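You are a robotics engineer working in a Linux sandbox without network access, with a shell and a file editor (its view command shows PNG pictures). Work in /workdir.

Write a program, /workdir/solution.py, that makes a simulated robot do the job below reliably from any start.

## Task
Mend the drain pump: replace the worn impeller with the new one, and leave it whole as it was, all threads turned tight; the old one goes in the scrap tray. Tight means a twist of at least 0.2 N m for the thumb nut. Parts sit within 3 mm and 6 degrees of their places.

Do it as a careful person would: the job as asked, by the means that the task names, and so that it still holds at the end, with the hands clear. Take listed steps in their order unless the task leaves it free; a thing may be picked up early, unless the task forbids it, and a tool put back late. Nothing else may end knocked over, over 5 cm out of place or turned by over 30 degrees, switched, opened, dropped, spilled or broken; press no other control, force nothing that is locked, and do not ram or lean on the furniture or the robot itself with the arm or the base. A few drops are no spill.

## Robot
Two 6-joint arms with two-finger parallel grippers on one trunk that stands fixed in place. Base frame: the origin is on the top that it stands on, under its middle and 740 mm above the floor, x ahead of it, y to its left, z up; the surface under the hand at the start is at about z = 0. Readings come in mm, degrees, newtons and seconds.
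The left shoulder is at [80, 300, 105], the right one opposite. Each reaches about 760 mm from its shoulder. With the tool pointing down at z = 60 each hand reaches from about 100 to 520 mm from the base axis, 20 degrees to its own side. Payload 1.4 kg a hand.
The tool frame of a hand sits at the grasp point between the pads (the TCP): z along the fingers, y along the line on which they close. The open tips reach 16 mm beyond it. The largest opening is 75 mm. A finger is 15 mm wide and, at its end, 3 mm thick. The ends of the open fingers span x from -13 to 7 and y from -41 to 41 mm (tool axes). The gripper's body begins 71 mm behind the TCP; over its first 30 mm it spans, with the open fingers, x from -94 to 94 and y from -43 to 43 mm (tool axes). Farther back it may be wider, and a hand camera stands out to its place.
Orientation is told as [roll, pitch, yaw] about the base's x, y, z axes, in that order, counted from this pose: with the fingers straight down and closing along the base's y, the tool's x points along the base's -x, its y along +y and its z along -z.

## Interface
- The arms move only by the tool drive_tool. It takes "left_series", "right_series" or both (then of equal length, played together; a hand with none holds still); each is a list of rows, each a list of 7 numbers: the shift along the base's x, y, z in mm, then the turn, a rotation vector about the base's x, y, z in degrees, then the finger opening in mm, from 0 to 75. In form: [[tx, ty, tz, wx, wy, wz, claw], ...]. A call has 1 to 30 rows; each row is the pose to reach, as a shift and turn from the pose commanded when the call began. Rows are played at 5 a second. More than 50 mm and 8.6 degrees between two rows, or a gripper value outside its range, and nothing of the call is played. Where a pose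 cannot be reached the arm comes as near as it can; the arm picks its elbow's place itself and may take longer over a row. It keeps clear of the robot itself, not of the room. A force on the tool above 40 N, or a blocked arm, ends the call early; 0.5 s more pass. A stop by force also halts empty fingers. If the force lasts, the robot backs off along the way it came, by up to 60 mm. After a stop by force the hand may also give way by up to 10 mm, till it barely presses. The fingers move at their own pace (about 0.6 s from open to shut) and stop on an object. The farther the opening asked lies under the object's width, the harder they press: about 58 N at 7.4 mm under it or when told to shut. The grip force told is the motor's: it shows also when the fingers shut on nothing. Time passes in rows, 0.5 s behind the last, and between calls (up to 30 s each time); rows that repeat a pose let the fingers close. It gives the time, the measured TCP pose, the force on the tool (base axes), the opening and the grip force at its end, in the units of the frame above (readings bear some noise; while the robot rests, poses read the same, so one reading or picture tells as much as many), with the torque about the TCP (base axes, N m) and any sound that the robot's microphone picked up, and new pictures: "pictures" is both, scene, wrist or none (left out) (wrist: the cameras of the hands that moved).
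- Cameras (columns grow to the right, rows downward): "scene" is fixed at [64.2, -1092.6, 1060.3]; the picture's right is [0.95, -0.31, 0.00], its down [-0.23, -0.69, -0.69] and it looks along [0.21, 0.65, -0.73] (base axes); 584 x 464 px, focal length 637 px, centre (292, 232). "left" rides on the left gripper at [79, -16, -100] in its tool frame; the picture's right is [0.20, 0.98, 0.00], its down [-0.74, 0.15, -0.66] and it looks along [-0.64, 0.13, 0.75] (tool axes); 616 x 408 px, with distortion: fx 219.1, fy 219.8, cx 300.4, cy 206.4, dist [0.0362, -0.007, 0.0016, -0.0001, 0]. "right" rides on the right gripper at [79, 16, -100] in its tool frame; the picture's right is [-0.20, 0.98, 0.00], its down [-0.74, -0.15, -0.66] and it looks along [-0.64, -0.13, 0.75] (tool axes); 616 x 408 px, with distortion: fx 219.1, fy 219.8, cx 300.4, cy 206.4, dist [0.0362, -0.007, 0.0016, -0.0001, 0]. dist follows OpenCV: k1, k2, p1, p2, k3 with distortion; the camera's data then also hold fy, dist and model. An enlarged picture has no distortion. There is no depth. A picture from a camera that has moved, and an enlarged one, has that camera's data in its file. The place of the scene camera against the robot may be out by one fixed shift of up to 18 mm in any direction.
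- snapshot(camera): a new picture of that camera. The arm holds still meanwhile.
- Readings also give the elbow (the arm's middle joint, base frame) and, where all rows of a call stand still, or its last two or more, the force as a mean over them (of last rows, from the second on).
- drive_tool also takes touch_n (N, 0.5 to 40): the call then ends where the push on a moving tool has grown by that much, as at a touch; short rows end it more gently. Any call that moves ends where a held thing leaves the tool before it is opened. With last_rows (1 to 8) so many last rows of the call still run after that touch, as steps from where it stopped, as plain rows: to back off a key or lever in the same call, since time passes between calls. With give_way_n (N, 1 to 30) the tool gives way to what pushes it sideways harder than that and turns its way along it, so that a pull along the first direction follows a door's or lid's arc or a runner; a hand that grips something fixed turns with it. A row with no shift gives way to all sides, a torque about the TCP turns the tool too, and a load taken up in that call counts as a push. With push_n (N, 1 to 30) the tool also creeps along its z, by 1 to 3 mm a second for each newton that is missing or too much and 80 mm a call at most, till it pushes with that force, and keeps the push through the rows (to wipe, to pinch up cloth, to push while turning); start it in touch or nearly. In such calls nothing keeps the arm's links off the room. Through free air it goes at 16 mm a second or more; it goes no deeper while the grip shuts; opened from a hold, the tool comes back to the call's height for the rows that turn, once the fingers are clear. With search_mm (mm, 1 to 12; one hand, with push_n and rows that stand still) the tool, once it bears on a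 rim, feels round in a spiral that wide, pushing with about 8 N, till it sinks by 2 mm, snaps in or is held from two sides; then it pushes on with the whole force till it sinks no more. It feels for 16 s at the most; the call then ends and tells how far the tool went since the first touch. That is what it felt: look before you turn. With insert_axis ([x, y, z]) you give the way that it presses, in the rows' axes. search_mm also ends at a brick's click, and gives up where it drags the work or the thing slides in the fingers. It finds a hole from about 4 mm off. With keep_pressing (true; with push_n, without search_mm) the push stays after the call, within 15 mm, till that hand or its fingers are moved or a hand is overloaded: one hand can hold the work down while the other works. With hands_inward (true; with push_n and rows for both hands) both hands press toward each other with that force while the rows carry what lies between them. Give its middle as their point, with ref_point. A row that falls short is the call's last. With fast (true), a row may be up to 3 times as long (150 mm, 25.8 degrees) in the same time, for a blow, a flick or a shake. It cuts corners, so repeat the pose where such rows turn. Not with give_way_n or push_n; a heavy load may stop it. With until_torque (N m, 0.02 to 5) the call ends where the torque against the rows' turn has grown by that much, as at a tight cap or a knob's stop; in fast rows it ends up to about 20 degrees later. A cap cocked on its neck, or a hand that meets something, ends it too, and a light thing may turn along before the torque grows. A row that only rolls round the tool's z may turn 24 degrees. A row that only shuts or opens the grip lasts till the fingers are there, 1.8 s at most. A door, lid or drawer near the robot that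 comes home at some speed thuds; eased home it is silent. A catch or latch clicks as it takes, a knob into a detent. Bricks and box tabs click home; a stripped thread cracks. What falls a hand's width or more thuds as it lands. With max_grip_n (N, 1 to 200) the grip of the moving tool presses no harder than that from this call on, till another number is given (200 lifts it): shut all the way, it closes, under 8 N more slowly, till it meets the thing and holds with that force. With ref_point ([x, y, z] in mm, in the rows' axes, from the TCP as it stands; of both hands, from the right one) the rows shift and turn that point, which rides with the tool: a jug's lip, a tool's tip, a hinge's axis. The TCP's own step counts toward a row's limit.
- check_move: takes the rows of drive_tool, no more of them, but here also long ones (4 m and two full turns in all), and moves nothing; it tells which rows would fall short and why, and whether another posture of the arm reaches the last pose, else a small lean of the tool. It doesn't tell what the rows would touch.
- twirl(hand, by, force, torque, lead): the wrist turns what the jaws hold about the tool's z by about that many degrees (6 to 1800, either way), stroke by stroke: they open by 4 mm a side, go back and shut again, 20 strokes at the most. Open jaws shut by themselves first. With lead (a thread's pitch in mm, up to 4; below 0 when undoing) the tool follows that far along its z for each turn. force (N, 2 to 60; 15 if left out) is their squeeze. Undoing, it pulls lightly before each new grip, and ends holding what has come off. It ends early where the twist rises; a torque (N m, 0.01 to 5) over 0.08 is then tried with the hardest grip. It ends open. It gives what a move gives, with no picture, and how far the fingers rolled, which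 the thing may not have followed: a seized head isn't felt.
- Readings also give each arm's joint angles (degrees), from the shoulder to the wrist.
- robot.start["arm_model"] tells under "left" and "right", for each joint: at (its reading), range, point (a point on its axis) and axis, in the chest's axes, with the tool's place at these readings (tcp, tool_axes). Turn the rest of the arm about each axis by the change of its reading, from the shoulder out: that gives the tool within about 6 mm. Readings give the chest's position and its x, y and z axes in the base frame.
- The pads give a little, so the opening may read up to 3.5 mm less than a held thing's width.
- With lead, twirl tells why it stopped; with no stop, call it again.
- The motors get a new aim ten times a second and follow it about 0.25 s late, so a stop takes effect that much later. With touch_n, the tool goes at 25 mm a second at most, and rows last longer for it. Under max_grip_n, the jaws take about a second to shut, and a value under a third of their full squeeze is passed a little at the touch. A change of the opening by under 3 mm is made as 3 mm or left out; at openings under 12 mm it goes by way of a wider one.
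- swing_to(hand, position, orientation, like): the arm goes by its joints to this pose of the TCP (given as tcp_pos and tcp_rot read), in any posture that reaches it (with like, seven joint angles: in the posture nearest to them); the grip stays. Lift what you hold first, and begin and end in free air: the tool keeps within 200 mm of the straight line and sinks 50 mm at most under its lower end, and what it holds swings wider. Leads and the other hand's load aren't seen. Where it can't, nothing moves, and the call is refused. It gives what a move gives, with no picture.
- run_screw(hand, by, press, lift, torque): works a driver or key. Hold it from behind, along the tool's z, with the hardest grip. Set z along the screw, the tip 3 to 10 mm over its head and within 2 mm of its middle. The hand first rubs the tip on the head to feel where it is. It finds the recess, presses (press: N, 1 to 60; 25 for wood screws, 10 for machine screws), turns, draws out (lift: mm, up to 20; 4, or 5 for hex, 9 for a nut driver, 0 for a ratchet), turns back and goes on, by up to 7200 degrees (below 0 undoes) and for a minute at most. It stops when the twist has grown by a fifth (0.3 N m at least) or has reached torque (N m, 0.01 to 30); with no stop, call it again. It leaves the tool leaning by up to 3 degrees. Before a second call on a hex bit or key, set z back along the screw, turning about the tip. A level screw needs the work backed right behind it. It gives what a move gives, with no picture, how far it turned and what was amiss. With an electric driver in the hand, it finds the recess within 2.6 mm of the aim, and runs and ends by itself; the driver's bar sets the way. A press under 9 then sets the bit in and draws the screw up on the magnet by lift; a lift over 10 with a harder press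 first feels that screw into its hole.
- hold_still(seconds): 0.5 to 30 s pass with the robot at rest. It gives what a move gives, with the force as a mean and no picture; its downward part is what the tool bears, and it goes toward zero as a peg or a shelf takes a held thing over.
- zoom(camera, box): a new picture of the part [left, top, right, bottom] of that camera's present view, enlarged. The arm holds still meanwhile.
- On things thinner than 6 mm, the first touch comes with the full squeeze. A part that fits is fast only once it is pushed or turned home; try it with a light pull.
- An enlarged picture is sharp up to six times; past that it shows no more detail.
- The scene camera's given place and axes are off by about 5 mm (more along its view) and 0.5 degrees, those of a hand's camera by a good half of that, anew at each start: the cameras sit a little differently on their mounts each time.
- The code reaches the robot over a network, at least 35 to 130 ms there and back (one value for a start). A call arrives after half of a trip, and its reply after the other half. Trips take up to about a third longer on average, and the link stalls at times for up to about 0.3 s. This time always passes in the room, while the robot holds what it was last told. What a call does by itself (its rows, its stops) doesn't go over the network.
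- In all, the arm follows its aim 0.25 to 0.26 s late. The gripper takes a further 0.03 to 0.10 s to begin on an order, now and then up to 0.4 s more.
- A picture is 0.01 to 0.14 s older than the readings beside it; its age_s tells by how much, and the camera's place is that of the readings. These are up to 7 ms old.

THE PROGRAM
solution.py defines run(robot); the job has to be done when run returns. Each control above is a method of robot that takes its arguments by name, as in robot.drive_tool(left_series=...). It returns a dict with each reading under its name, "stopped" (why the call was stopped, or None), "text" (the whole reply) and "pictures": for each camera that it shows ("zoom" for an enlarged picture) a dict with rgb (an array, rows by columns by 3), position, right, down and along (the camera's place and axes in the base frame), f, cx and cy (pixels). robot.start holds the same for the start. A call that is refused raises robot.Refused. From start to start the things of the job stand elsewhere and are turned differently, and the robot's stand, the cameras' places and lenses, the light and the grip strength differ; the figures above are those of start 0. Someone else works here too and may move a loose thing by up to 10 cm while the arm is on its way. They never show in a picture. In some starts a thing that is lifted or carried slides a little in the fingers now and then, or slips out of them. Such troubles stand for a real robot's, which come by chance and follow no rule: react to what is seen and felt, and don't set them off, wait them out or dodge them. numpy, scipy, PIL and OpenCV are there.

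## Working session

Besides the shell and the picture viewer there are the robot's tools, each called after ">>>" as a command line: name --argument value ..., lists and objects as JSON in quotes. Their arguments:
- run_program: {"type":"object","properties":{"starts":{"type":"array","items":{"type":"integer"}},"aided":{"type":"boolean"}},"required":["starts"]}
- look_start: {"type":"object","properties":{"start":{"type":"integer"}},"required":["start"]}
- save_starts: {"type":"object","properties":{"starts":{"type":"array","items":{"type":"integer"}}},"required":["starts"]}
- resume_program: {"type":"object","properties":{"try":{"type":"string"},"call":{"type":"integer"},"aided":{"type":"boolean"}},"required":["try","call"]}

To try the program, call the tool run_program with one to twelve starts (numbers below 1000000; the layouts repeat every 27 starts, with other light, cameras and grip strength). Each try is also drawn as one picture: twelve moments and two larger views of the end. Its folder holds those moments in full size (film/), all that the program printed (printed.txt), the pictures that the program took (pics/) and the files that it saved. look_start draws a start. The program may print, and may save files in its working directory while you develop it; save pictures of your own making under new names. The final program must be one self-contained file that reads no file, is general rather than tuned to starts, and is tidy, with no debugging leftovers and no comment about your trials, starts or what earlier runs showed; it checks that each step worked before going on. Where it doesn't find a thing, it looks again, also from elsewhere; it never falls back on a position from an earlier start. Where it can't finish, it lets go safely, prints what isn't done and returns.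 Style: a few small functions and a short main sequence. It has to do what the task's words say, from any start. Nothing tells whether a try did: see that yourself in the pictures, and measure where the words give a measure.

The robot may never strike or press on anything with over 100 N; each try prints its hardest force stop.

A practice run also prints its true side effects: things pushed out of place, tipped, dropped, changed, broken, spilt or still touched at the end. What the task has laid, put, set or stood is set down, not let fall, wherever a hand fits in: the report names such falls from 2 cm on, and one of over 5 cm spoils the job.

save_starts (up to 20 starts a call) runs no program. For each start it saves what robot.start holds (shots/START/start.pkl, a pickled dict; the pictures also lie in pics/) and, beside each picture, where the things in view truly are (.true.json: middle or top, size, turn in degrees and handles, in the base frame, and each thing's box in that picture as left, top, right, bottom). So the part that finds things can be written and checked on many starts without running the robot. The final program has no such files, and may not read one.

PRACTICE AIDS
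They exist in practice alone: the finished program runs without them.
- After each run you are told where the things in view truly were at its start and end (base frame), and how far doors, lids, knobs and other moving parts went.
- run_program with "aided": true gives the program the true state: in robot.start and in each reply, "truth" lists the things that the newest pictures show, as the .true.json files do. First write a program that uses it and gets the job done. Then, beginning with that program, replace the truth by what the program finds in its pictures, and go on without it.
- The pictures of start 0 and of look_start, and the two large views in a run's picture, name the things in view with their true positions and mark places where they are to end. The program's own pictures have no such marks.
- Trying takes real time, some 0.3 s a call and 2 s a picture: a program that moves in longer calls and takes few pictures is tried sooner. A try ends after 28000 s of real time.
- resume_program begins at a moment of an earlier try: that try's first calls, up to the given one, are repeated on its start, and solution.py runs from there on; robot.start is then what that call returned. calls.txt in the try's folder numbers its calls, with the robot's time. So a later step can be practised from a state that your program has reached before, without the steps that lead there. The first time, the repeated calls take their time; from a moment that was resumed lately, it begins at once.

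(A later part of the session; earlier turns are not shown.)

```bash
cd /workdir; cat src/10_geometry* src/20_shapes* src/30_vision*
```

```text
"""Replace the impeller of a drain pump.

Poses are 4x4 matrices in the base frame (mm, degrees). The arms' readings are a little
off, so every grip and every fit is lined up by a hand camera: a solid model of the part
is laid on the edges in the picture, which gives its pose relative to the fingers.
"""
import contextlib
import itertools

import cv2
import numpy as np
from numpy.linalg import inv, norm
from scipy.ndimage import binary_opening, distance_transform_edt, gaussian_filter1d
from scipy.spatial import ConvexHull
from scipy.spatial.transform import Rotation


class Trouble(Exception):
    """A step did not work."""


# ---------------------------------------------------------------- geometry

DOWN = np.diag([-1.0, 1.0, -1.0])
UP = np.array([0.0, 0.0, 1.0])
GRIP = np.array([-2.0, 0.0, 9.0])      # where the pads hold a part, in the tool frame
SHOULDER = {"left": np.array([60.0, 300.0, 105.0]), "right": np.array([60.0, -300.0, 105.0])}
UPPER_ARM, FOREARM, ELBOW_BEND, WRIST_LINK = 264.1, 252.2, 13.76, 74.0
WRIST = np.array([-44.0, 0.0, -166.3])  # where the last two axes meet, in the tool frame
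JOINT_RANGE = np.array([[-140, -80, 22, -85, 8, -114], [140, 110, 168, 85, 172, 114]])


def turn(vector):
    return Rotation.from_rotvec(np.radians(vector)).as_matrix()


def turn_between(start, end):
    return np.degrees(Rotation.from_matrix(end[:3, :3] @ start[:3, :3].T).as_rotvec())


def pose(position=(0, 0, 0), rotation=np.eye(3)):
    matrix = np.eye(4)
    matrix[:3, :3], matrix[:3, 3] = rotation, position
    return matrix


def upright(x=0.0, y=0.0, z=0.0, yaw=0.0):
    return pose((x, y, z), turn(UP * yaw))


def yawed(*yaws):
    return [upright(yaw=yaw) for yaw in yaws]


def apply(frame, points):
    return np.asarray(points, float) @ frame[:3, :3].T + frame[:3, 3]


def place_of(frame):
    return frame[:3, 3]


def bearing(vector):
    return np.degrees(np.arctan2(vector[1], vector[0]))


def yaw_of(frame):
    return bearing(frame[:3, 0])


def tilt_of(frame):
    return np.degrees(np.arccos(np.clip(frame[2, 2], -1, 1)))


def wrapped(angle, period=360.0):
    return (angle + period / 2) % period - period / 2


def raised(frame, height):
    return pose(UP * height) @ frame


def swung(frame, centre, vector):
    """The frame turned about a point."""
    rotation = turn(vector)
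    return pose(centre - rotation @ centre, rotation) @ frame


def between(start, end, share):
    return pose(place_of(start) + share * (place_of(end) - place_of(start)),
                turn(share * turn_between(start, end)) @ start[:3, :3])


def levelled(frame, centre):
    """The frame turned most of the way to the nearest attitude in which a part stands or lies."""
    axis, off = np.cross(frame[:3, 2], UP), wrapped(tilt_of(frame), 90)
    return swung(frame, centre, axis / (norm(axis) + 1e-9) * (off - np.clip(0.7 * off, -5, 5)))


def slid_onto(axis, frame, point, eye):
    """The frame, shifted along the line of sight to a point until that point is nearest to an axis."""
    start, end = apply(inv(axis), [eye, point])[:, :2]
    return pose((point - eye) * (end @ (start - end)) / norm(start - end) ** 2) @ frame


def gripping(point, yaw, lean):
    """Tool pose with the pads on a point; the fingers lean toward the bearing `yaw`."""
    rotation = turn(UP * yaw) @ turn([0, -lean, 0]) @ DOWN
    return pose(point - rotation @ GRIP, rotation)


def joint_angles(side, tool):
    """The six joint angles that give a tool pose; an outstretched arm if it is too far."""
    wrist = apply(tool, WRIST) - SHOULDER[side]
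    swing = bearing(wrist)
    x, _, z = (turn(UP * -swing) @ tool[:3, :3]).T
    pitch = np.arctan2(z[0], -z[2])
    out = norm(wrist[:2]) - 20 - WRIST_LINK * np.sin(pitch)
    up = wrist[2] + WRIST_LINK * np.cos(pitch)
    span = np.clip(np.hypot(out, up), 20, UPPER_ARM + FOREARM - 0.01)
    lift = np.degrees(np.arctan2(out, up) - np.arccos(
        (UPPER_ARM ** 2 + span ** 2 - FOREARM ** 2) / (2 * UPPER_ARM * span)))
    elbow = 180 + ELBOW_BEND - np.degrees(np.arccos(
        (UPPER_ARM ** 2 + FOREARM ** 2 - span ** 2) / (2 * UPPER_ARM * FOREARM)))
    back = -np.array([np.cos(pitch), 0, np.sin(pitch)])
    roll = np.degrees(np.arctan2(np.cross(back, x) @ z, back @ x))
    return np.array([swing, lift, elbow, 180 - np.degrees(pitch) - lift - elbow,
                     90 + np.degrees(np.arcsin(z[1])), roll])


def arm_frames(side, angles):
    """Frames of the upper arm, forearm, wrist link and tool; a link runs along its z."""
    swing, lift, elbow, bend, sway, roll = angles
    upper = pose(SHOULDER[side], turn(UP * swing)) @ pose((20, 0, 0), turn([0, lift, 0]))
    fore = upper @ pose(UP * UPPER_ARM, turn([0, elbow - ELBOW_BEND, 0]))
    link = fore @ pose(UP * FOREARM, turn([0, bend + ELBOW_BEND, 0]))
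    tool = link @ pose(UP * WRIST_LINK, turn([90 - sway, 0, 0]) @ turn(UP * roll)) @ pose(-WRIST)
    return upper, fore, link, tool


def joint_room(side, tool):
    """Degrees left to the nearest end of a joint's range; negative if out of reach."""
    angles = joint_angles(side, tool)
    return min((angles - JOINT_RANGE[0]).min(), (JOINT_RANGE[1] - angles).min())


def within_reach(side, tool):
    """The pose, leant outward about the pads as far as the wrist needs it, and kept off the joints' ends."""
    pads = apply(tool, GRIP)
    axis = turn(UP * bearing(pads - SHOULDER[side])) @ (0, -1, 0)
    for lean in range(60):
        leant = swung(tool, pads, axis * lean)
        if joint_room(side, leant) >= 0:
            return leant
    return arm_frames(side, joint_angles(side, tool).clip(*JOINT_RANGE))[-1]


# ---------------------------------------------------------------- models of the parts

# Lightness (logarithm), yellowness and redness, counted from those of the bench.
LOOK_WEIGHT = np.array([1.0, 2.5, 2.5])
LOOKS = {name: np.array(look) * LOOK_WEIGHT for name, look in dict(
    bench=(0, 0, 0), brass=(-0.4, 0.5, 0.17), bore=(-1.3, 0.42, 0.19), grey=(-0.18, 0.045, 0.05),
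    black=(-0.92, 0.045, 0.055), steel=(-0.1, 0.055, 0.065), red=(-0.4, 0.14, 0.45),
    white=(0.25, 0.08, 0.07), worn=(-0.25, 0.23, 0.19), copper=(-0.65, 0.28, 0.3),
    finger=(-1.1, 0.045, 0.055)).items()}


class Solid:
    """A convex piece of a part."""

    def __init__(self, look, points, planes=None):
        self.look, self.points = look, np.array(points, float)
        self.planes = planes if planes is not None else np.unique(
            ConvexHull(self.points).equations.round(5), axis=0)


def lathe(look, *rings, sides=32):
    """A round solid from (radius, height) pairs."""
    angles = np.arange(sides) * 2 * np.pi / sides
    return [Solid(look, [(r * np.cos(a), r * np.sin(a), z) for r, z in rings for a in angles])]


def patch(look, radius, height):
    """A round spot of another colour on a face."""
    return lathe(look, (radius, height), (radius, height + 0.03), sides=24 if radius < 20 else 32)


def prism(look, corners, zs):
    return [Solid(look, [(*corner, z) for corner in corners for z in zs])]


def block(look, xs, ys, zs):
    return prism(look, itertools.product(xs, ys), zs)


def placed(frame, solids):
    back = inv(frame)
    return [Solid(s.look, apply(frame, s.points), s.planes @ back) for s in solids]


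def repeated(frames, solids):
    return [solid for frame in frames for solid in placed(frame, solids)]


def fingers(gap):
    tip = [(5.7, 0, 14.7), (-5.1, 0, 14.7), (5.7, 2.9, 14.7), (-5.1, 2.9, 14.7)]
    knee = [(5.6, 0.4, -9.9), (-28.7, 0.3, -9.9), (5.6, 7.3, -9.9), (-28.7, 3, -9.9)]
    root = [(7.2, 4, -45), (-48, 2.6, -45), (7.2, 18.3, -45), (-48, 4, -45)]
    return [Solid("finger", (np.array(piece) + (0, gap / 2, 0)) * (1, side, 1))
            for side in (1, -1) for piece in (tip + knee, knee + root)]


PALM = block("finger", (-94, 15), (-70, 70), (-100, -45))
PLATE_TOP, NUT_SEAT, STUD_TOP = 70.0, 90.0, 102.0
STUDS = [way @ upright(56) for way in yawed(90, 210, 330)]
NUT = (lathe("brass", (12.7, 6), (12.7, 17.3), (12, 18)) + lathe("brass", (8, 0), (8, 6.5))
       + patch("bore", 3.27, 18) + patch("bore", 3.27, -0.03))
NUT_FLIPPED = pose(UP * 21, turn([180, 0, 0]))
NUT_LYING = [way @ pose((-11, 0, 12.7), turn([0, 90, 0])) for way in yawed(*range(0, 360, 30))]
COVER = (lathe("grey", (39.1, 0), (39.1, 20.8), (34, 26.2))
         + lathe("grey", (15.8, 20), (16.7, 47), (15.8, 51.8))
         + patch("black", 11.9, 51.8)
         + placed(pose(UP * 11.5, turn([90, 0, 0])), lathe("grey", (9.6, 30), (9.6, 72)))
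         + repeated(STUDS, lathe("grey", (9.1, 0), (9.1, 20)) + patch("black", 3.8, 20)
                    + block("grey", (-20, -6), (-4, 4), (0, 14))))
ARROW = (block("white", (-2.5, 2.5), (-54.5, -42), (0, 0.03))
         + prism("white", [(-7.4, -53.8), (7.4, -53.8), (0, -64.8)], (0, 0.03)))
MOTOR = (lathe("black", (67.65, 63.8), (67.65, PLATE_TOP)) + placed(upright(z=PLATE_TOP), ARROW)
         + patch("red", 37.9, PLATE_TOP) + patch("black", 34.55, PLATE_TOP + 0.03)
         + repeated(STUDS, lathe("black", (2.9, PLATE_TOP), (2.9, 90), sides=16)
                    + lathe("steel", (2.9, 90), (2.9, 100), (1.8, STUD_TOP), sides=16))
         + block("steel", (-84.5, 84.5), (-64.5, 64.5), (3.5, 6.5)) + block("copper", (-62, 62), (-20, 20), (8, 50))
         + block("grey", (-30, 30), (-32, 32), (6, 63)))
TRAY_CORNER = [(48, 60), (54, 58.4), (58.4, 54), (60, 48)]
TRAY = repeated(yawed(0, 90, 180, 270), prism("red", [(0, 0), *TRAY_CORNER, (60, -48)], (0, 4))
                + block("red", (56, 60), (-49, 49), (0, 28)) + prism("red", TRAY_CORNER, (0, 28)))


def impeller(look):
    vane = block(look, (5, 28.9), (-1.1, 1.1), (2, 13.1))
    return (lathe(look, (30.15, 0.1), (30.15, 2.95)) + lathe(look, (9, 2), (9, 23), (8, 24))
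            + repeated(yawed(*range(0, 360, 60)), vane))


class Part:
    """A thing of the job. `local` is its pose on its `carrier`: a hand, another part, or nothing.

    It looks the same after a turn by `period`, and may be found in any of its `attitudes`. The pads
    take it at the height `grip`, where it is `width` wide. It is clear of the pump when it is `entry`
    above its `seat` there.
    """

    def __init__(self, name, model, period, grip=0.0, width=0.0, entry=0.0, seat=None, fallen=()):
        self.name, self.model, self.period, self.attitudes = name, model, period, [np.eye(4), *fallen]
        self.grip, self.width, self.entry, self.seat = grip, width, entry, seat
        points = np.vstack([solid.points for solid in model])
        spread, self.height = norm(points[:, :2], axis=1), points[:, 2].max()
        self.foot, self.radius = spread.max(), spread[points[:, 2] > self.height / 10].max()
        self.carrier, self.local, self.lost = None, np.eye(4), True

    @property
    def known(self):
        return not self.lost and (not isinstance(self.carrier, Part) or self.carrier.known)

    @property
    def pose(self):
        return self.local if self.carrier is None else self.carrier.pose @ self.local

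    @property
    def middle(self):
        return apply(self.pose, UP * 0.7 * self.height)

    def settle(self, frame, carrier):
        self.carrier, self.lost = carrier, False
        self.local = frame if carrier is None else inv(carrier.pose) @ frame

    def missing(self):
        self.lost = True
        return Trouble(f"the {self.name} is not where it should be")

    def turns(self):
        """The turns that leave the part looking the same."""
        return yawed(*range(0, 360, self.period))


# ---------------------------------------------------------------- fitting a model to a picture

class View:
    """A picture without distortion, with its camera."""

    def __init__(self, picture, correction=np.eye(4)):
        self.rgb, self.f = picture["rgb"], picture["f"]
        self.centre = np.array([picture["cx"], picture["cy"]]) - 0.5
        self.size = np.array(self.rgb.shape[1::-1])
        if "dist" in picture:
            lens, ideal = (np.array([[self.f, 0, self.centre[0]], [0, fy, self.centre[1]], [0, 0, 1]])
                           for fy in (picture["fy"], self.f))
            self.rgb = cv2.undistort(self.rgb, lens, np.array(picture["dist"]), None, ideal)
        axes = np.array([picture["right"], picture["down"], picture["along"]]).T
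        self.camera = pose(picture["position"], Rotation.from_matrix(axes).as_matrix()) @ correction
        r, g, b = cv2.split(self.rgb.astype(np.float32))
        looks = np.dstack([np.log((r + g + b) / 3 + 10), (g - b) / (g + b + 20), (r - g) / (r + g + 20)])
        self.looks = cv2.GaussianBlur((looks * LOOK_WEIGHT).astype(np.float32), (0, 0), 0.8)

    def pixel(self, points):
        local = apply(inv(self.camera), points)
        return local[..., :2] / np.maximum(local[..., 2:], 1) * self.f + self.centre

    def ray(self, pixels):
        flat = (np.asarray(pixels, float) - self.centre) / self.f
        return np.concatenate([flat, np.ones_like(flat[..., :1])], -1) @ self.camera[:3, :3].T

    def shows(self, pixels, border=4):
        return ((pixels > border) & (pixels < self.size - 1 - border)).all(-1)


def first_hit(solids, eye, rays):
    """Index of the solid that each ray meets first (or -1), and how far along the ray."""
    depth, index = np.full(len(rays), np.inf), np.full(len(rays), -1)
    for number, solid in enumerate(solids):
        slope = rays @ solid.planes[:, :3].T + 1e-12
        reach = -(solid.planes[:, :3] @ eye + solid.planes[:, 3]) / slope
        enter = np.where(slope < 0, reach, 0).max(1)
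        hit = (enter < np.where(slope > 0, reach, np.inf).min(1)) & (enter < depth)
        depth[hit], index[hit] = enter[hit], number
    return index, depth


def silhouette(view, solid, spacing=5):
    """Points along a solid's outline, with their outward normals in the picture."""
    pixels = view.pixel(solid.points)
    ring = cv2.convexHull(pixels.astype(np.float32), returnPoints=False)[:, 0]
    ring = np.append(ring, ring[0])
    sides = np.diff(pixels[ring], axis=0)
    lengths = norm(sides, axis=1)
    run = np.append(0, np.cumsum(lengths))
    stops = np.arange(spacing / 2, run[-1], max(spacing, run[-1] / 400))
    side = np.searchsorted(run, stops) - 1
    share = ((stops - run[side]) / lengths[side])[:, None]
    points = solid.points[ring[side]] * (1 - share) + solid.points[ring[side + 1]] * share
    return points, sides[side, ::-1] * (1, -1) / lengths[side, None]


def visible_edges(view, solids, others):
    """Outline points that can be seen, their normals, and the step in looks across them."""
    outlines = [silhouette(view, solid) for solid in solids]
    owner = np.concatenate([np.full(len(points), i) for i, (points, _) in enumerate(outlines)])
    points, normals = (np.vstack(column) for column in zip(*outlines))
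    shown = view.shows(view.pixel(points))
    points, normals, owner = points[shown], normals[shown], owner[shown]
    scene = solids + others
    inner, outer, beyond = (
        first_hit(scene, place_of(view.camera), view.ray(view.pixel(points) + offset * normals))[0]
        for offset in (-0.7, 1.5, 4))
    looks = np.array([LOOKS[solid.look] for solid in scene] + [LOOKS["bench"]])
    steps = looks[outer] - looks[owner]
    at_finger = np.array([solid.look == "finger" for solid in scene] + [False])[outer]
    keep = ((inner == owner) & (norm(steps, axis=1) > 0.15) & ~at_finger
            & (looks[beyond] == looks[outer]).all(1))
    return points[keep], normals[keep], steps[keep]


def edge_response(view, pixels, normals, steps, reach):
    """How much of the expected step the picture has at each offset along each normal."""
    offsets = np.arange(-reach - 3, reach + 4)[None, :, None]
    at = (pixels[:, None] + normals[:, None] * offsets).astype(np.float32)
    looks = cv2.remap(view.looks, at[..., 0], at[..., 1], cv2.INTER_LINEAR, borderMode=cv2.BORDER_REPLICATE)
    shares = gaussian_filter1d(looks, 0.8, axis=1, order=1)[:, 3:-3] * steps[:, None]
    faint = abs(steps[:, 0]) < 0.2  # light and shade decide which side of such an edge is darker
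    shares[faint, :, 0] = abs(shares[faint, :, 0])
    coloured = norm(steps[:, 1:], axis=1) > 0.3  # glare may make the dark side of such an edge the lighter one
    shares[coloured, :, 0] = shares[coloured, :, 0].clip(0)
    return 3.2 * shares.sum(2) / (steps ** 2).sum(1, keepdims=True)


def best_shift(response, slopes, extent):
    """The shift of the whole model, up to an extent along each axis, that meets the most edges."""
    reach, line = response.shape[1] // 2, np.linspace(-1, 1, 13)
    shifts = np.array(list(itertools.product(line, line, line[::2]))) * extent
    widened = cv2.dilate(response.astype(np.float32), np.ones((1, 1 + 2 * (reach // 12)), np.uint8))
    widened = np.pad(np.minimum(widened, 0.6), ((0, 0), (1, 1)))
    columns = np.rint(shifts @ slopes.T).astype(int).clip(-reach - 1, reach + 1) + reach + 1
    return shifts[widened[np.arange(len(response)), columns].mean(1).argmax()]


def nearest_edges(response, expected, width):
    """Offset of the best edge near the expected one, and how far it can be trusted."""
    reach = response.shape[1] // 2
    offsets = np.arange(1 - reach, reach)
    middle = response[:, 1:-1]
    peaks = np.where((middle >= response[:, 2:]) & (middle > response[:, :-2]), middle.clip(0), 0)
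    best = (peaks ** 0.7 * np.exp(-((offsets - expected[:, None]) / width) ** 2 / 4.5)).argmax(1)
    before, peak, after = (response[np.arange(len(best)), best + i] for i in range(3))
    fraction = (before - after) / np.minimum(2 * (before - 2 * peak + after), -1e-6)
    return offsets[best] + fraction.clip(-0.5, 0.5), np.clip(2 * peak, 0, 1) * (peak > 0.12)


def fit(view, model, guess, others, slack):
    """Pose of a model in a view, and which points of its outline lie on edges there.

    `others` may hide the model. The guess may be off by `slack`: sideways, in height, tilt and yaw.
    """
    pivot = apply(guess, np.mean([solid.points.mean(0) for solid in model], 0))
    slack, scale = np.repeat(slack, (2, 1, 2, 1)), view.f / norm(pivot - place_of(view.camera))
    doubt, widest, total = np.diag(1.0 / slack ** 2), min(1.6 * max(slack[:3]) * scale, 90), np.zeros(6)

    def moved(change):
        return pose(change[:3]) @ swung(guess, pivot, change[3:])

    for reach in [int(r) for r in (widest, widest / 2.5, widest / 6) if r > 7] + [6, 4, 3]:
        points, normals, steps = visible_edges(view, placed(moved(total), model), list(others))
        if len(points) < 15:
            return guess, np.zeros(1, bool)
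        pixels, local = view.pixel(points), apply(inv(moved(total)), points)
        slopes = np.array([((view.pixel(apply(moved(total + 0.01 * axis), local)) - pixels) * normals).sum(1)
                           for axis in np.eye(6)]).T / 0.01
        response = edge_response(view, pixels, normals, steps, reach)
        change = np.zeros(6)
        if reach > 7:
            change[:3] = best_shift(response, slopes[:, :3], 1.2 * slack[:3] * reach / widest)
        for width in (max(reach / 5, 2), max(reach / 10, 1.5), 1.5):
            offsets, trust = nearest_edges(response, slopes @ change, width)
            for _ in range(4):
                weights = 0.2 * trust / (1 + (2 * (offsets - slopes @ change) / width) ** 2) ** 2
                change = np.linalg.solve(slopes.T @ (slopes * weights[:, None]) + doubt,
                                         slopes.T @ (weights * offsets) - doubt @ total)
        total = total + change
    agree = (abs(offsets - slopes @ change) < max(1.5, 0.35 * scale)) & (trust > 0.3)
    DEV.setdefault('fits', {})[moved(total).tobytes()] = (apply(moved(total), local), agree)  # dev
    return moved(total), agree


def best_fit(view, model, guesses, others, slack, due=0):
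    """The fit that explains the most edges, and its quality from 0 to 1; `due` edge points should show."""
    def best(fits):
        return max(fits, key=lambda result: result[1].sum() - 1.5 * (~result[1]).sum())

    frame, agree = best([fit(view, model, guess, others, slack) for guess in guesses])
    if 0.25 < agree.mean() < 0.75:
        frame, agree = best([(frame, agree)] + [fit(view, model, frame @ way, others, np.minimum(slack, 6))
                                                for way in yawed(-5, 0, 5)])
    mark(view, *DEV.pop('fits', {}).get(frame.tobytes(), (np.zeros((0, 3)), [])))  # dev
    return frame, agree.sum() / max(len(agree) + 6, due)
```

```bash
cd /workdir; cat src/35_search* src/40_hand* src/50_cell*
```

```text
# ---------------------------------------------------------------- searching the bench

CELL = 5.0
CELLS = np.stack(np.meshgrid(np.arange(-50, 900, CELL), np.arange(-800, 800, CELL), 0.0, indexing="ij"), -1)[:, :, 0]


def distances(point):
    return norm(CELLS[..., :2] - point[:2], axis=-1)


def on_cells(view, image, height=0.0):
    """An image of the view, laid out on the level plane at a height."""
    at = view.pixel(CELLS + UP * height).astype(np.float32)
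    return cv2.remap(image, at[..., 0], at[..., 1], cv2.INTER_LINEAR)


class Overview(View):
    """A wide picture, with the looks that the light blue-grey bench has in it."""

    def __init__(self, picture, correction):
        super().__init__(picture, correction)
        rays, eye = self.ray(np.mgrid[:self.size[0]:5, :self.size[1]:5].T), place_of(self.camera)
        ground = eye - rays * eye[2] / np.minimum(rays[..., 2:], -1e-6)
        looks = self.looks[::5, ::5][(abs(ground - (360, 0, 0)) < (400, 700, 1)).all(-1)]
        self.bench = np.array([5.0, -0.06, -0.11])
        for spread in (0.22, 0.17, 0.13, 0.13):
            alike = looks[norm((looks - self.bench) * (0.3, 1, 1), axis=1) < spread]
            self.bench = np.median(np.vstack([alike, self.bench]), 0)

    def likeness(self, name):
        """For each pixel, from 0 to 1, how much it looks like a material."""
        spread = np.append(0.4, 0.055 + 0.3 * abs(LOOKS[name][1:]))
        return np.exp(-0.5 * (((self.looks - self.bench - LOOKS[name]) / spread) ** 2).sum(2)).astype(np.float32)

    def bare_cells(self):
        """The cells in which the bare bench shows, in light or in shade."""
        light, yellow, red = cv2.split(cv2.blur(self.looks, (3, 3)) - self.bench.astype(np.float32))
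        bare = (abs(yellow + red) < 0.14) & (abs(yellow - red) < 0.12) & (light > -0.75) & (light < 0.4)
        return binary_opening(on_cells(self, bare.astype(np.float32)) > 0.5, iterations=2)


def top_view(model):
    """Some points on top of a model and on the bench round it, by material."""
    low, high = (bound(np.vstack([solid.points for solid in model]), 0) for bound in (np.min, np.max))
    margin = 12 + 0.04 * norm(high - low)
    eye = UP * 1e5
    rays = np.random.default_rng(0).uniform(low - margin, high + margin, (1500, 3)) * (1, 1, 0) - eye
    index, depth = first_hit(model, eye, rays)
    points = eye + rays * np.minimum(depth, 1)[:, None]
    names = np.array([solid.look for solid in model] + ["bench"])[index]
    return {name: points[names == name][:24] for name in sorted(set(names)) if (names == name).sum() > 20}


def search(view, model, yaws):
    """For each yaw and cell: how well the model's colours match when it stands there."""
    samples, edge, levels = top_view(model), 60, {}
    for name, points in samples.items():
        image = view.likeness(name)
        for level in set(np.rint(points[:, 2] / CELL)):
            levels[name, level] = np.pad(on_cells(view, image, level * CELL), edge)
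    rows, columns = CELLS.shape[:2]
    scores = np.ones((len(yaws), rows, columns), np.float32)
    for score, yaw in zip(scores, yaws):
        for name, points in samples.items():
            steps = np.rint(apply(upright(yaw=yaw), points) / CELL).astype(int) + (edge, edge, 0)
            score *= sum(levels[name, k][i:i + rows, j:j + columns] for i, j, k in steps) / len(steps) + 0.02
    return scores ** (1 / len(samples))


def candidates(view, model, yaws, allowed):
    """The likeliest places of a model on the bench."""
    best = search(view, model, yaws).max(0) * allowed
    for _ in range(3):
        cell = np.unravel_index(best.argmax(), best.shape)
        if best[cell] > 0.3:
            note("   candidate", CELLS[cell], best[cell])  # dev
            yield CELLS[cell]
        best[distances(CELLS[cell]) < 60] = 0


# ---------------------------------------------------------------- cameras and hands

STICTION = np.array([0.26, 0.45, 0.5, 0.44, 0.46, 0.38])  # degrees that a joint trails its command
HULL = np.array([(100, -25, -85), (100, 25, -85), (55, 0, -90), (10, -50, -71), (10, 50, -71), (-45, -50, -71),
                 (-45, 50, -71), (-94, -45, -71), (-94, 45, -71), (-130, 0, -200),
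                 (7, -38, -45), (7, 38, -45), (-48, -25, -45), (-48, 25, -45)], float)
WRIST_HULL = np.array([(-40, -35, 0), (-40, 35, 0)], float)
TIPS = np.array([(0, -25, 15), (0, 25, 15)], float)


class Camera:
    scope = 3000  # how far off it tells well where things are on the bench

    def __init__(self, robot, name):
        self.robot, self.name, self.correction = robot, name, np.eye(4)
        self.lens = View(robot.start["pictures"][name])

    def body(self):
        """Solids that move with the camera and may hide things."""
        return []

    def overview(self):
        reply = self.robot.snapshot(camera=self.name)
        seen_truth(reply)  # dev
        return Overview(reply["pictures"][self.name], self.correction)

    def look(self, point, radius):
        """An enlarged picture of a ball round a point."""
        size, depth = self.lens.size, max(apply(inv(self.lens.camera), point)[2], 40)
        half = size * np.clip(radius * self.lens.f / depth / size[1], 1 / 12, 1 / 2)
        middle = np.clip(self.lens.pixel(point), half, size - half)
        box = [int(round(v)) for v in (*(middle - half), *(middle + half))]
        reply = self.robot.zoom(camera=self.name, box=box)
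        seen_truth(reply)  # dev
        return View(reply["pictures"]["zoom"], self.correction)


class Hand(Camera):
    """One arm with its camera. The tool is meant to be at `aim`, is told `order`, and reads `pose`."""

    scope = 400

    def __init__(self, robot, name):
        super().__init__(robot, name)
        self.reply, self.shoulder = robot.start, SHOULDER[name]
        self.aim = self.order = self.pose
        self.claw, self.sag, self.drag = 75.0, np.zeros(6), np.zeros(6)
        self.mount, self.trust = inv(self.pose) @ self.lens.camera, 0.6
        ahead = bearing(place_of(self.pose) - self.shoulder)
        self.home, self.rest = self.perch(ahead), self.perch(ahead, 260, 370, 70)

    def perch(self, azimuth, out=210, height=200, lean=15):
        """A pose drawn in high over the bench, from which the camera looks toward a bearing."""
        return gripping(self.shoulder * (1, 1, 0) + turn(UP * azimuth) @ (out, 0, height), azimuth, lean)

    def read(self, name):
        return np.array(self.reply[f"{self.name}_{name}"], float)

    @property
    def pose(self):
        rotation = Rotation.from_euler("xyz", self.read("tcp_rot"), degrees=True).as_matrix()
        return pose(self.read("tcp_pos"), rotation @ DOWN)

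    @property
    def gap(self):
        return float(self.read("finger_gap"))

    @property
    def grips(self):
        return bool(self.read("gripper_force") > 6)

    def body(self):
        return placed(self.pose, fingers(self.gap) + PALM)

    def look(self, point, radius):
        self.lens.camera = self.pose @ self.mount @ self.correction
        return super().look(point, radius)

    def calibrate(self):
        """Learn from the open fingertips how the camera sits on its mount."""
        view = self.look(place_of(self.pose), 40)
        seen, quality = best_fit(view, fingers(self.gap), [self.pose], placed(self.pose, PALM), (5, 5, 0.2, 0.2))
        note("calibrate", self.name, place_of(inv(self.pose) @ seen), quality)  # dev
        if quality > self.trust:
            self.correction = self.correction @ inv(view.camera) @ self.pose @ inv(seen) @ view.camera
            self.trust = quality

    def head_for(self, tool):
        """Aim at a pose; gives the order for it, which allows for the joints' friction."""
        before, self.aim = joint_angles(self.name, self.aim), within_reach(self.name, tool)
        angles = joint_angles(self.name, self.aim)
        self.drag = np.clip(self.drag + (angles - before) / 0.08, -1, 1)
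        return arm_frames(self.name, angles + self.sag + self.drag * STICTION)[-1]

    def send(self, orders, claws):
        rows, last, fast = [], np.zeros(3), False
        for before, order, claw in zip((self.order, *orders), orders, claws):
            short = turn_between(self.order, order)
            last = min((short, short * (1 - 360 / max(norm(short), 1e-12))), key=lambda way: norm(way - last))
            rows.append([float(v) for v in (*(place_of(order) - place_of(self.order)), *last, claw)])
            fast |= bool(norm(turn_between(before, order)) > 8 or norm(place_of(order) - place_of(before)) > 48)
        try:
            self.reply = self.robot.drive_tool(**{f"{self.name}_series": rows}, fast=fast)
            self.order, self.claw = orders[-1], claws[-1]
            trace(self, len(rows), fast)  # dev
            hitch = self.reply["stopped"] or ("out of reach" if "out of reach" in self.reply["text"] else None)
        except self.robot.Refused as refusal:
            hitch = refusal
        if hitch:
            self.aim = self.order = self.pose
            raise Trouble(f"the {self.name} arm stopped ({hitch})")

    def play(self, targets, claws=None, step=35.0, swing=6.0):
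        """Drive through poses, in straight rows of at most `step` mm and `swing` degrees."""
        rows, last = [], self.aim
        for target, claw in zip(targets, np.broadcast_to(self.claw if claws is None else claws, len(targets))):
            count = 1 + int(max(norm(place_of(target) - place_of(last)) / step, norm(turn_between(last, target)) / swing))
            rows += [(self.head_for(between(last, target, (i + 1) / count)), claw) for i in range(count)]
            last = target
        for first in range(0, len(rows), 30):
            self.send(*zip(*rows[first:first + 30]))

    def sync(self):
        """Order the present aim outright, since rows only shift whatever was ordered before."""
        angles = Rotation.from_matrix(self.aim[:3, :3] @ DOWN).as_euler("xyz", degrees=True)
        with contextlib.suppress(self.robot.Refused):
            self.reply = self.robot.swing_to(hand=self.name, position=place_of(self.aim).tolist(),
                                             orientation=angles.tolist(), like=self.read("joint angles").tolist())
            self.order, self.sag = self.aim, np.zeros(6)
        trace(self, 0, "sync")  # dev

    def set_claw(self, claw):
        self.play([self.aim], claw)

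    def rise(self, height, step=15.0):
        self.play([raised(self.aim, height)], step=step)

    def reach(self, goal):
        """Come down onto a pose with every joint on a known side of its friction, and learn the sag."""
        wanted = joint_angles(self.name, within_reach(self.name, goal))
        descent = wanted - joint_angles(self.name, raised(goal, 8))
        run_up = np.where(descent < -0.6, -1, 1) * np.maximum(abs(descent), (0.7, 1, 1, 1, 1, 1))
        self.play([arm_frames(self.name, wanted - share * run_up)[-1] for share in (1, 1, 0.7, 0.45, 0.25, 0.1, 0)])
        if norm(place_of(self.pose) - place_of(self.aim)) > 10:
            raise Trouble(f"something is in the way of the {self.name} hand")
        lag = np.clip(wanted - joint_angles(self.name, self.pose), -0.7, 0.7)
        self.sag = np.clip(self.sag + 0.7 * lag, -2, 2)

    def lower(self, most):
        """Go down in small steps until the hand is held up; tells by how much it lags then."""
        free = (self.pose - self.aim)[2, 3]
        for _ in range(int(most / 3)):
            self.rise(-3)
            held_up = (self.pose - self.aim)[2, 3] - free
            if held_up > 6:
                break
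        return held_up


# ---------------------------------------------------------------- what stands where

GOOD, SURE = 0.55, 0.65  # quality of a fit that confirms a part, and of one that finds it anew


class Cell:
    """The hands, the parts and the map of the bench."""

    def __init__(self, robot):
        self.hands, self.scene = [Hand(robot, side) for side in SHOULDER], Camera(robot, "scene")
        on_plate = upright(z=PLATE_TOP)
        self.pump = Part("pump", MOTOR, 360)
        self.tray = Part("scrap tray", TRAY, 90)
        self.cover = Part("cover", COVER, 360, 40, 32.5, 32, on_plate)
        self.worn = Part("worn impeller", impeller("worn"), 60, 22, 18, 15, on_plate)
        self.new = Part("new impeller", impeller("white"), 60, 22, 18, 15, on_plate)
        self.nuts = [Part("thumb nut", NUT, 15, 13, 25.4, 12, raised(stud, NUT_SEAT), [NUT_FLIPPED, *NUT_LYING])
                     for stud in STUDS]
        self.parts = [self.pump, self.tray, self.cover, self.worn, self.new, *self.nuts]
        for part in (self.cover, self.worn, *self.nuts):
            part.settle(part.seat, self.pump)
        self.busy, self.bare, self.clutter = self.hands[0], np.zeros(CELLS.shape[:2], bool), np.zeros((0, 4))

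    def standing(self):
        """The parts that are known to be on the bench or on each other."""
        return [part for part in self.parts if part.known and part.carrier not in self.hands]

    def held(self, hand):
        return [part for part in self.parts if part.carrier is hand]

    def over_seat(self, part):
        return (inv(self.pump.pose @ part.seat) @ part.pose)[2, 3]

    def joined(self, part):
        """A part; the pump together with all that is home on it."""
        return [part] + [rider for rider in self.parts if rider.carrier is part is self.pump
                         and not rider.lost and np.allclose(rider.local, rider.seat)]

    def whole(self, part):
        return part.model + [solid for rider in self.joined(part)[1:] for solid in placed(rider.local, rider.model)]

    def surroundings(self, part, camera):
        """What may hide a part. Parked nuts are left out, since one may have been taken for another."""
        rest = [other for other in self.parts if other.known and other not in self.joined(part)
                and (other.carrier or other not in self.nuts)]
        return camera.body() + [solid for other in rest for solid in placed(other.pose, other.model)]

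    def expect(self, part, slack):
        """Where a part should be, and the slack of that guess."""
        if part.carrier is self.pump:
            return self.pump.pose @ raised(part.seat, self.over_seat(part)), (1.5, slack, 1, 2)
        if part.carrier in self.hands:
            return part.pose, (slack, slack, slack / 2, slack / 2)
        return levelled(part.pose, part.middle), (slack, slack, 2, 4)

    def see(self, camera, view, part, slack, ways=()):
        """Correct a part's pose from a view, trying it also in other `ways`; tells whether it is there."""
        guess, slack = self.expect(part, slack)
        frame, quality = best_fit(view, self.whole(part), [guess] + [guess @ way for way in ways],
                                  self.surroundings(part, camera), slack)
        note("   see", DEV['n'], part.name, quality, place_of(frame), euler(frame), true_of(part, frame))  # dev
        if part in self.nuts and part.carrier is self.pump:
            frame = slid_onto(self.pump.pose @ part.seat, frame, apply(frame, UP * part.grip), place_of(view.camera))
        if quality > GOOD:
            part.settle(frame, part.carrier)
        return quality > GOOD

    def spot(self, camera, view, part, area=True):
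        """Try the likeliest places in a view for a part that is on the bench."""
        allowed = area & (np.minimum(*(distances(hand.shoulder) for hand in self.hands)) < 680)
        yaws = range(0, part.period, 15)
        for place in candidates(view, self.whole(part), yaws, allowed):
            close = camera.look(place + UP * 0.7 * part.height, part.radius + 30)
            guesses = [upright(*place, yaw) @ attitude for yaw in yaws for attitude in part.attitudes]
            size = part.radius * close.f / norm(place - place_of(close.camera))
            frame, quality = best_fit(close, self.whole(part), guesses, camera.body(),
                                      (max(12, 0.35 * part.radius), 12, 2, 8), due=0.9 * size)
            note("   spot", DEV['n'], part.name, quality, place_of(frame), euler(frame), true_of(part, frame))  # dev
            if quality > SURE and abs(frame[2, 3]) < 50:
                part.settle(frame, None)
                return True
        return False

    def map_clutter(self):
        """Take whatever is neither bare bench nor a part for an obstacle that rises from its rim."""
        for part in self.standing():
            self.bare |= distances(part.middle) < part.foot + 15
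        depth = distance_transform_edt(~self.bare)[::3, ::3] * CELL
        rim = (depth > CELL) & (depth < 150)
        self.clutter = np.column_stack([CELLS[::3, ::3][rim][:, :2], np.full(rim.sum(), 15.0),
                                        np.minimum(40 + 3 * depth[rim], 270)])

    def posts(self, hand):
        """All that a hand has to keep clear of, as upright cylinders: x, y, radius, top."""
        parts = [part for part in self.parts if part in self.standing() or part is self.pump]
        return np.vstack([self.clutter, (0, 0, 50, 900), (0, 0, 1e4, 0)]
                         + [(*arm.shoulder[:2], 50, 140 if arm is hand else 350) for arm in self.hands]
                         + [(*part.middle[:2], part.radius, part.pose[2, 3] + part.height) for part in parts])


def clearances(posts, points):
    """The distance of each point from the nearest post; negative inside one."""
    beside = norm(points[:, None, :2] - posts[:, :2], axis=2) - posts[:, 2]
    above = points[:, None, 2] - posts[:, 3]
    return (np.hypot(beside.clip(0), above.clip(0)) + np.maximum(beside, above).clip(None, 0)).min(1)


def strain(hand, posts, tool, lift):
    """How awkward it is to stand at a pose and to go up from it."""
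    wrist = arm_frames(hand.name, joint_angles(hand.name, tool))[2]
    gaps = clearances(posts, np.vstack([apply(tool, HULL), apply(wrist, WRIST_HULL)]))
    crowding = ((50 - gaps).clip(0) ** 2).sum() / 100 + (10 - gaps.min()).clip(0) ** 2
    room = min(joint_room(hand.name, tool), joint_room(hand.name, raised(tool, lift)))
    return crowding + 2 * max(3 - room, 0) ** 2


def retire(cell):
    """Take the busy hand up and out of the way."""
    if not np.allclose(cell.busy.aim, cell.busy.rest):
        travel(cell, cell.busy, cell.busy.home)
        cell.busy.play([cell.busy.rest], swing=8)


def travel(cell, hand, goal, claw=None):
    """Take a hand up, across and down to a pose, once the other one is out of the way."""
    if cell.busy is not hand:
        retire(cell)
        cell.busy = hand
    if np.allclose(hand.aim, hand.rest):
        hand.play([hand.home], swing=8)
    rim = np.array([turn(UP * angle)[:, 0] for angle in range(0, 360, 45)])
    points = np.vstack([HULL, TIPS] + [apply(part.local, rim * part.radius) for part in cell.held(hand)])
    posts = cell.posts(hand)
    for level in range(90, 211, 10):
        start, end = (joint_angles(hand.name, within_reach(hand.name, raised(
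            tool, max(level - apply(tool, GRIP)[2], 0)))) for tool in (hand.aim, goal))
        across = [arm_frames(hand.name, angles)[-1] for angles in np.linspace(start, end, 6)]
        if min(clearances(posts, apply(tool, points)).min() for tool in across) > 25:
            break
    note(" travel", hand.name, "level", level, apply(goal, GRIP), joint_angles(hand.name, goal))  # dev
    claw = hand.claw if claw is None else claw
    hand.play(across + [goal], [hand.claw] + [claw] * 6)


def viewpoints(cell, azimuths):
    """Move the hands from perch to perch, and give the camera that has a new view each time."""
    for hand in sorted(cell.hands, key=lambda hand: hand is not cell.busy):
        travel(cell, hand, hand.home)
        yield hand
        for azimuth in azimuths:
            travel(cell, hand, hand.perch(-azimuth * np.sign(hand.shoulder[1])))
            yield hand
    retire(cell)
    yield cell.scene


def find(cell, part):
    """Look for a part on the bench: from where the hand is, then from elsewhere."""
    for camera in itertools.chain([cell.busy], viewpoints(cell, (20, 50))):
        if cell.spot(camera, camera.overview(), part):
            return
    raise Trouble(f"the {part.name} is not to be found")


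def survey(cell):
    """Calibrate the hand cameras, map the bench, and find the pump, the tray and the new impeller."""
    for hand in cell.hands:
        hand.rise(40)
        hand.play([hand.home])
        hand.sync()
    for camera in viewpoints(cell, (38,)):
        if camera in cell.hands:
            camera.calibrate()
        view = camera.overview()
        area = distances(place_of(view.camera)) < camera.scope
        cell.bare |= view.bare_cells() & area | cell.scene.overview().bare_cells()
        for part in cell.parts:
            if part.lost:
                cell.spot(camera, view, part, area)
    for part in cell.parts:
        if part.lost:
            find(cell, part)
    cell.map_clutter()
```

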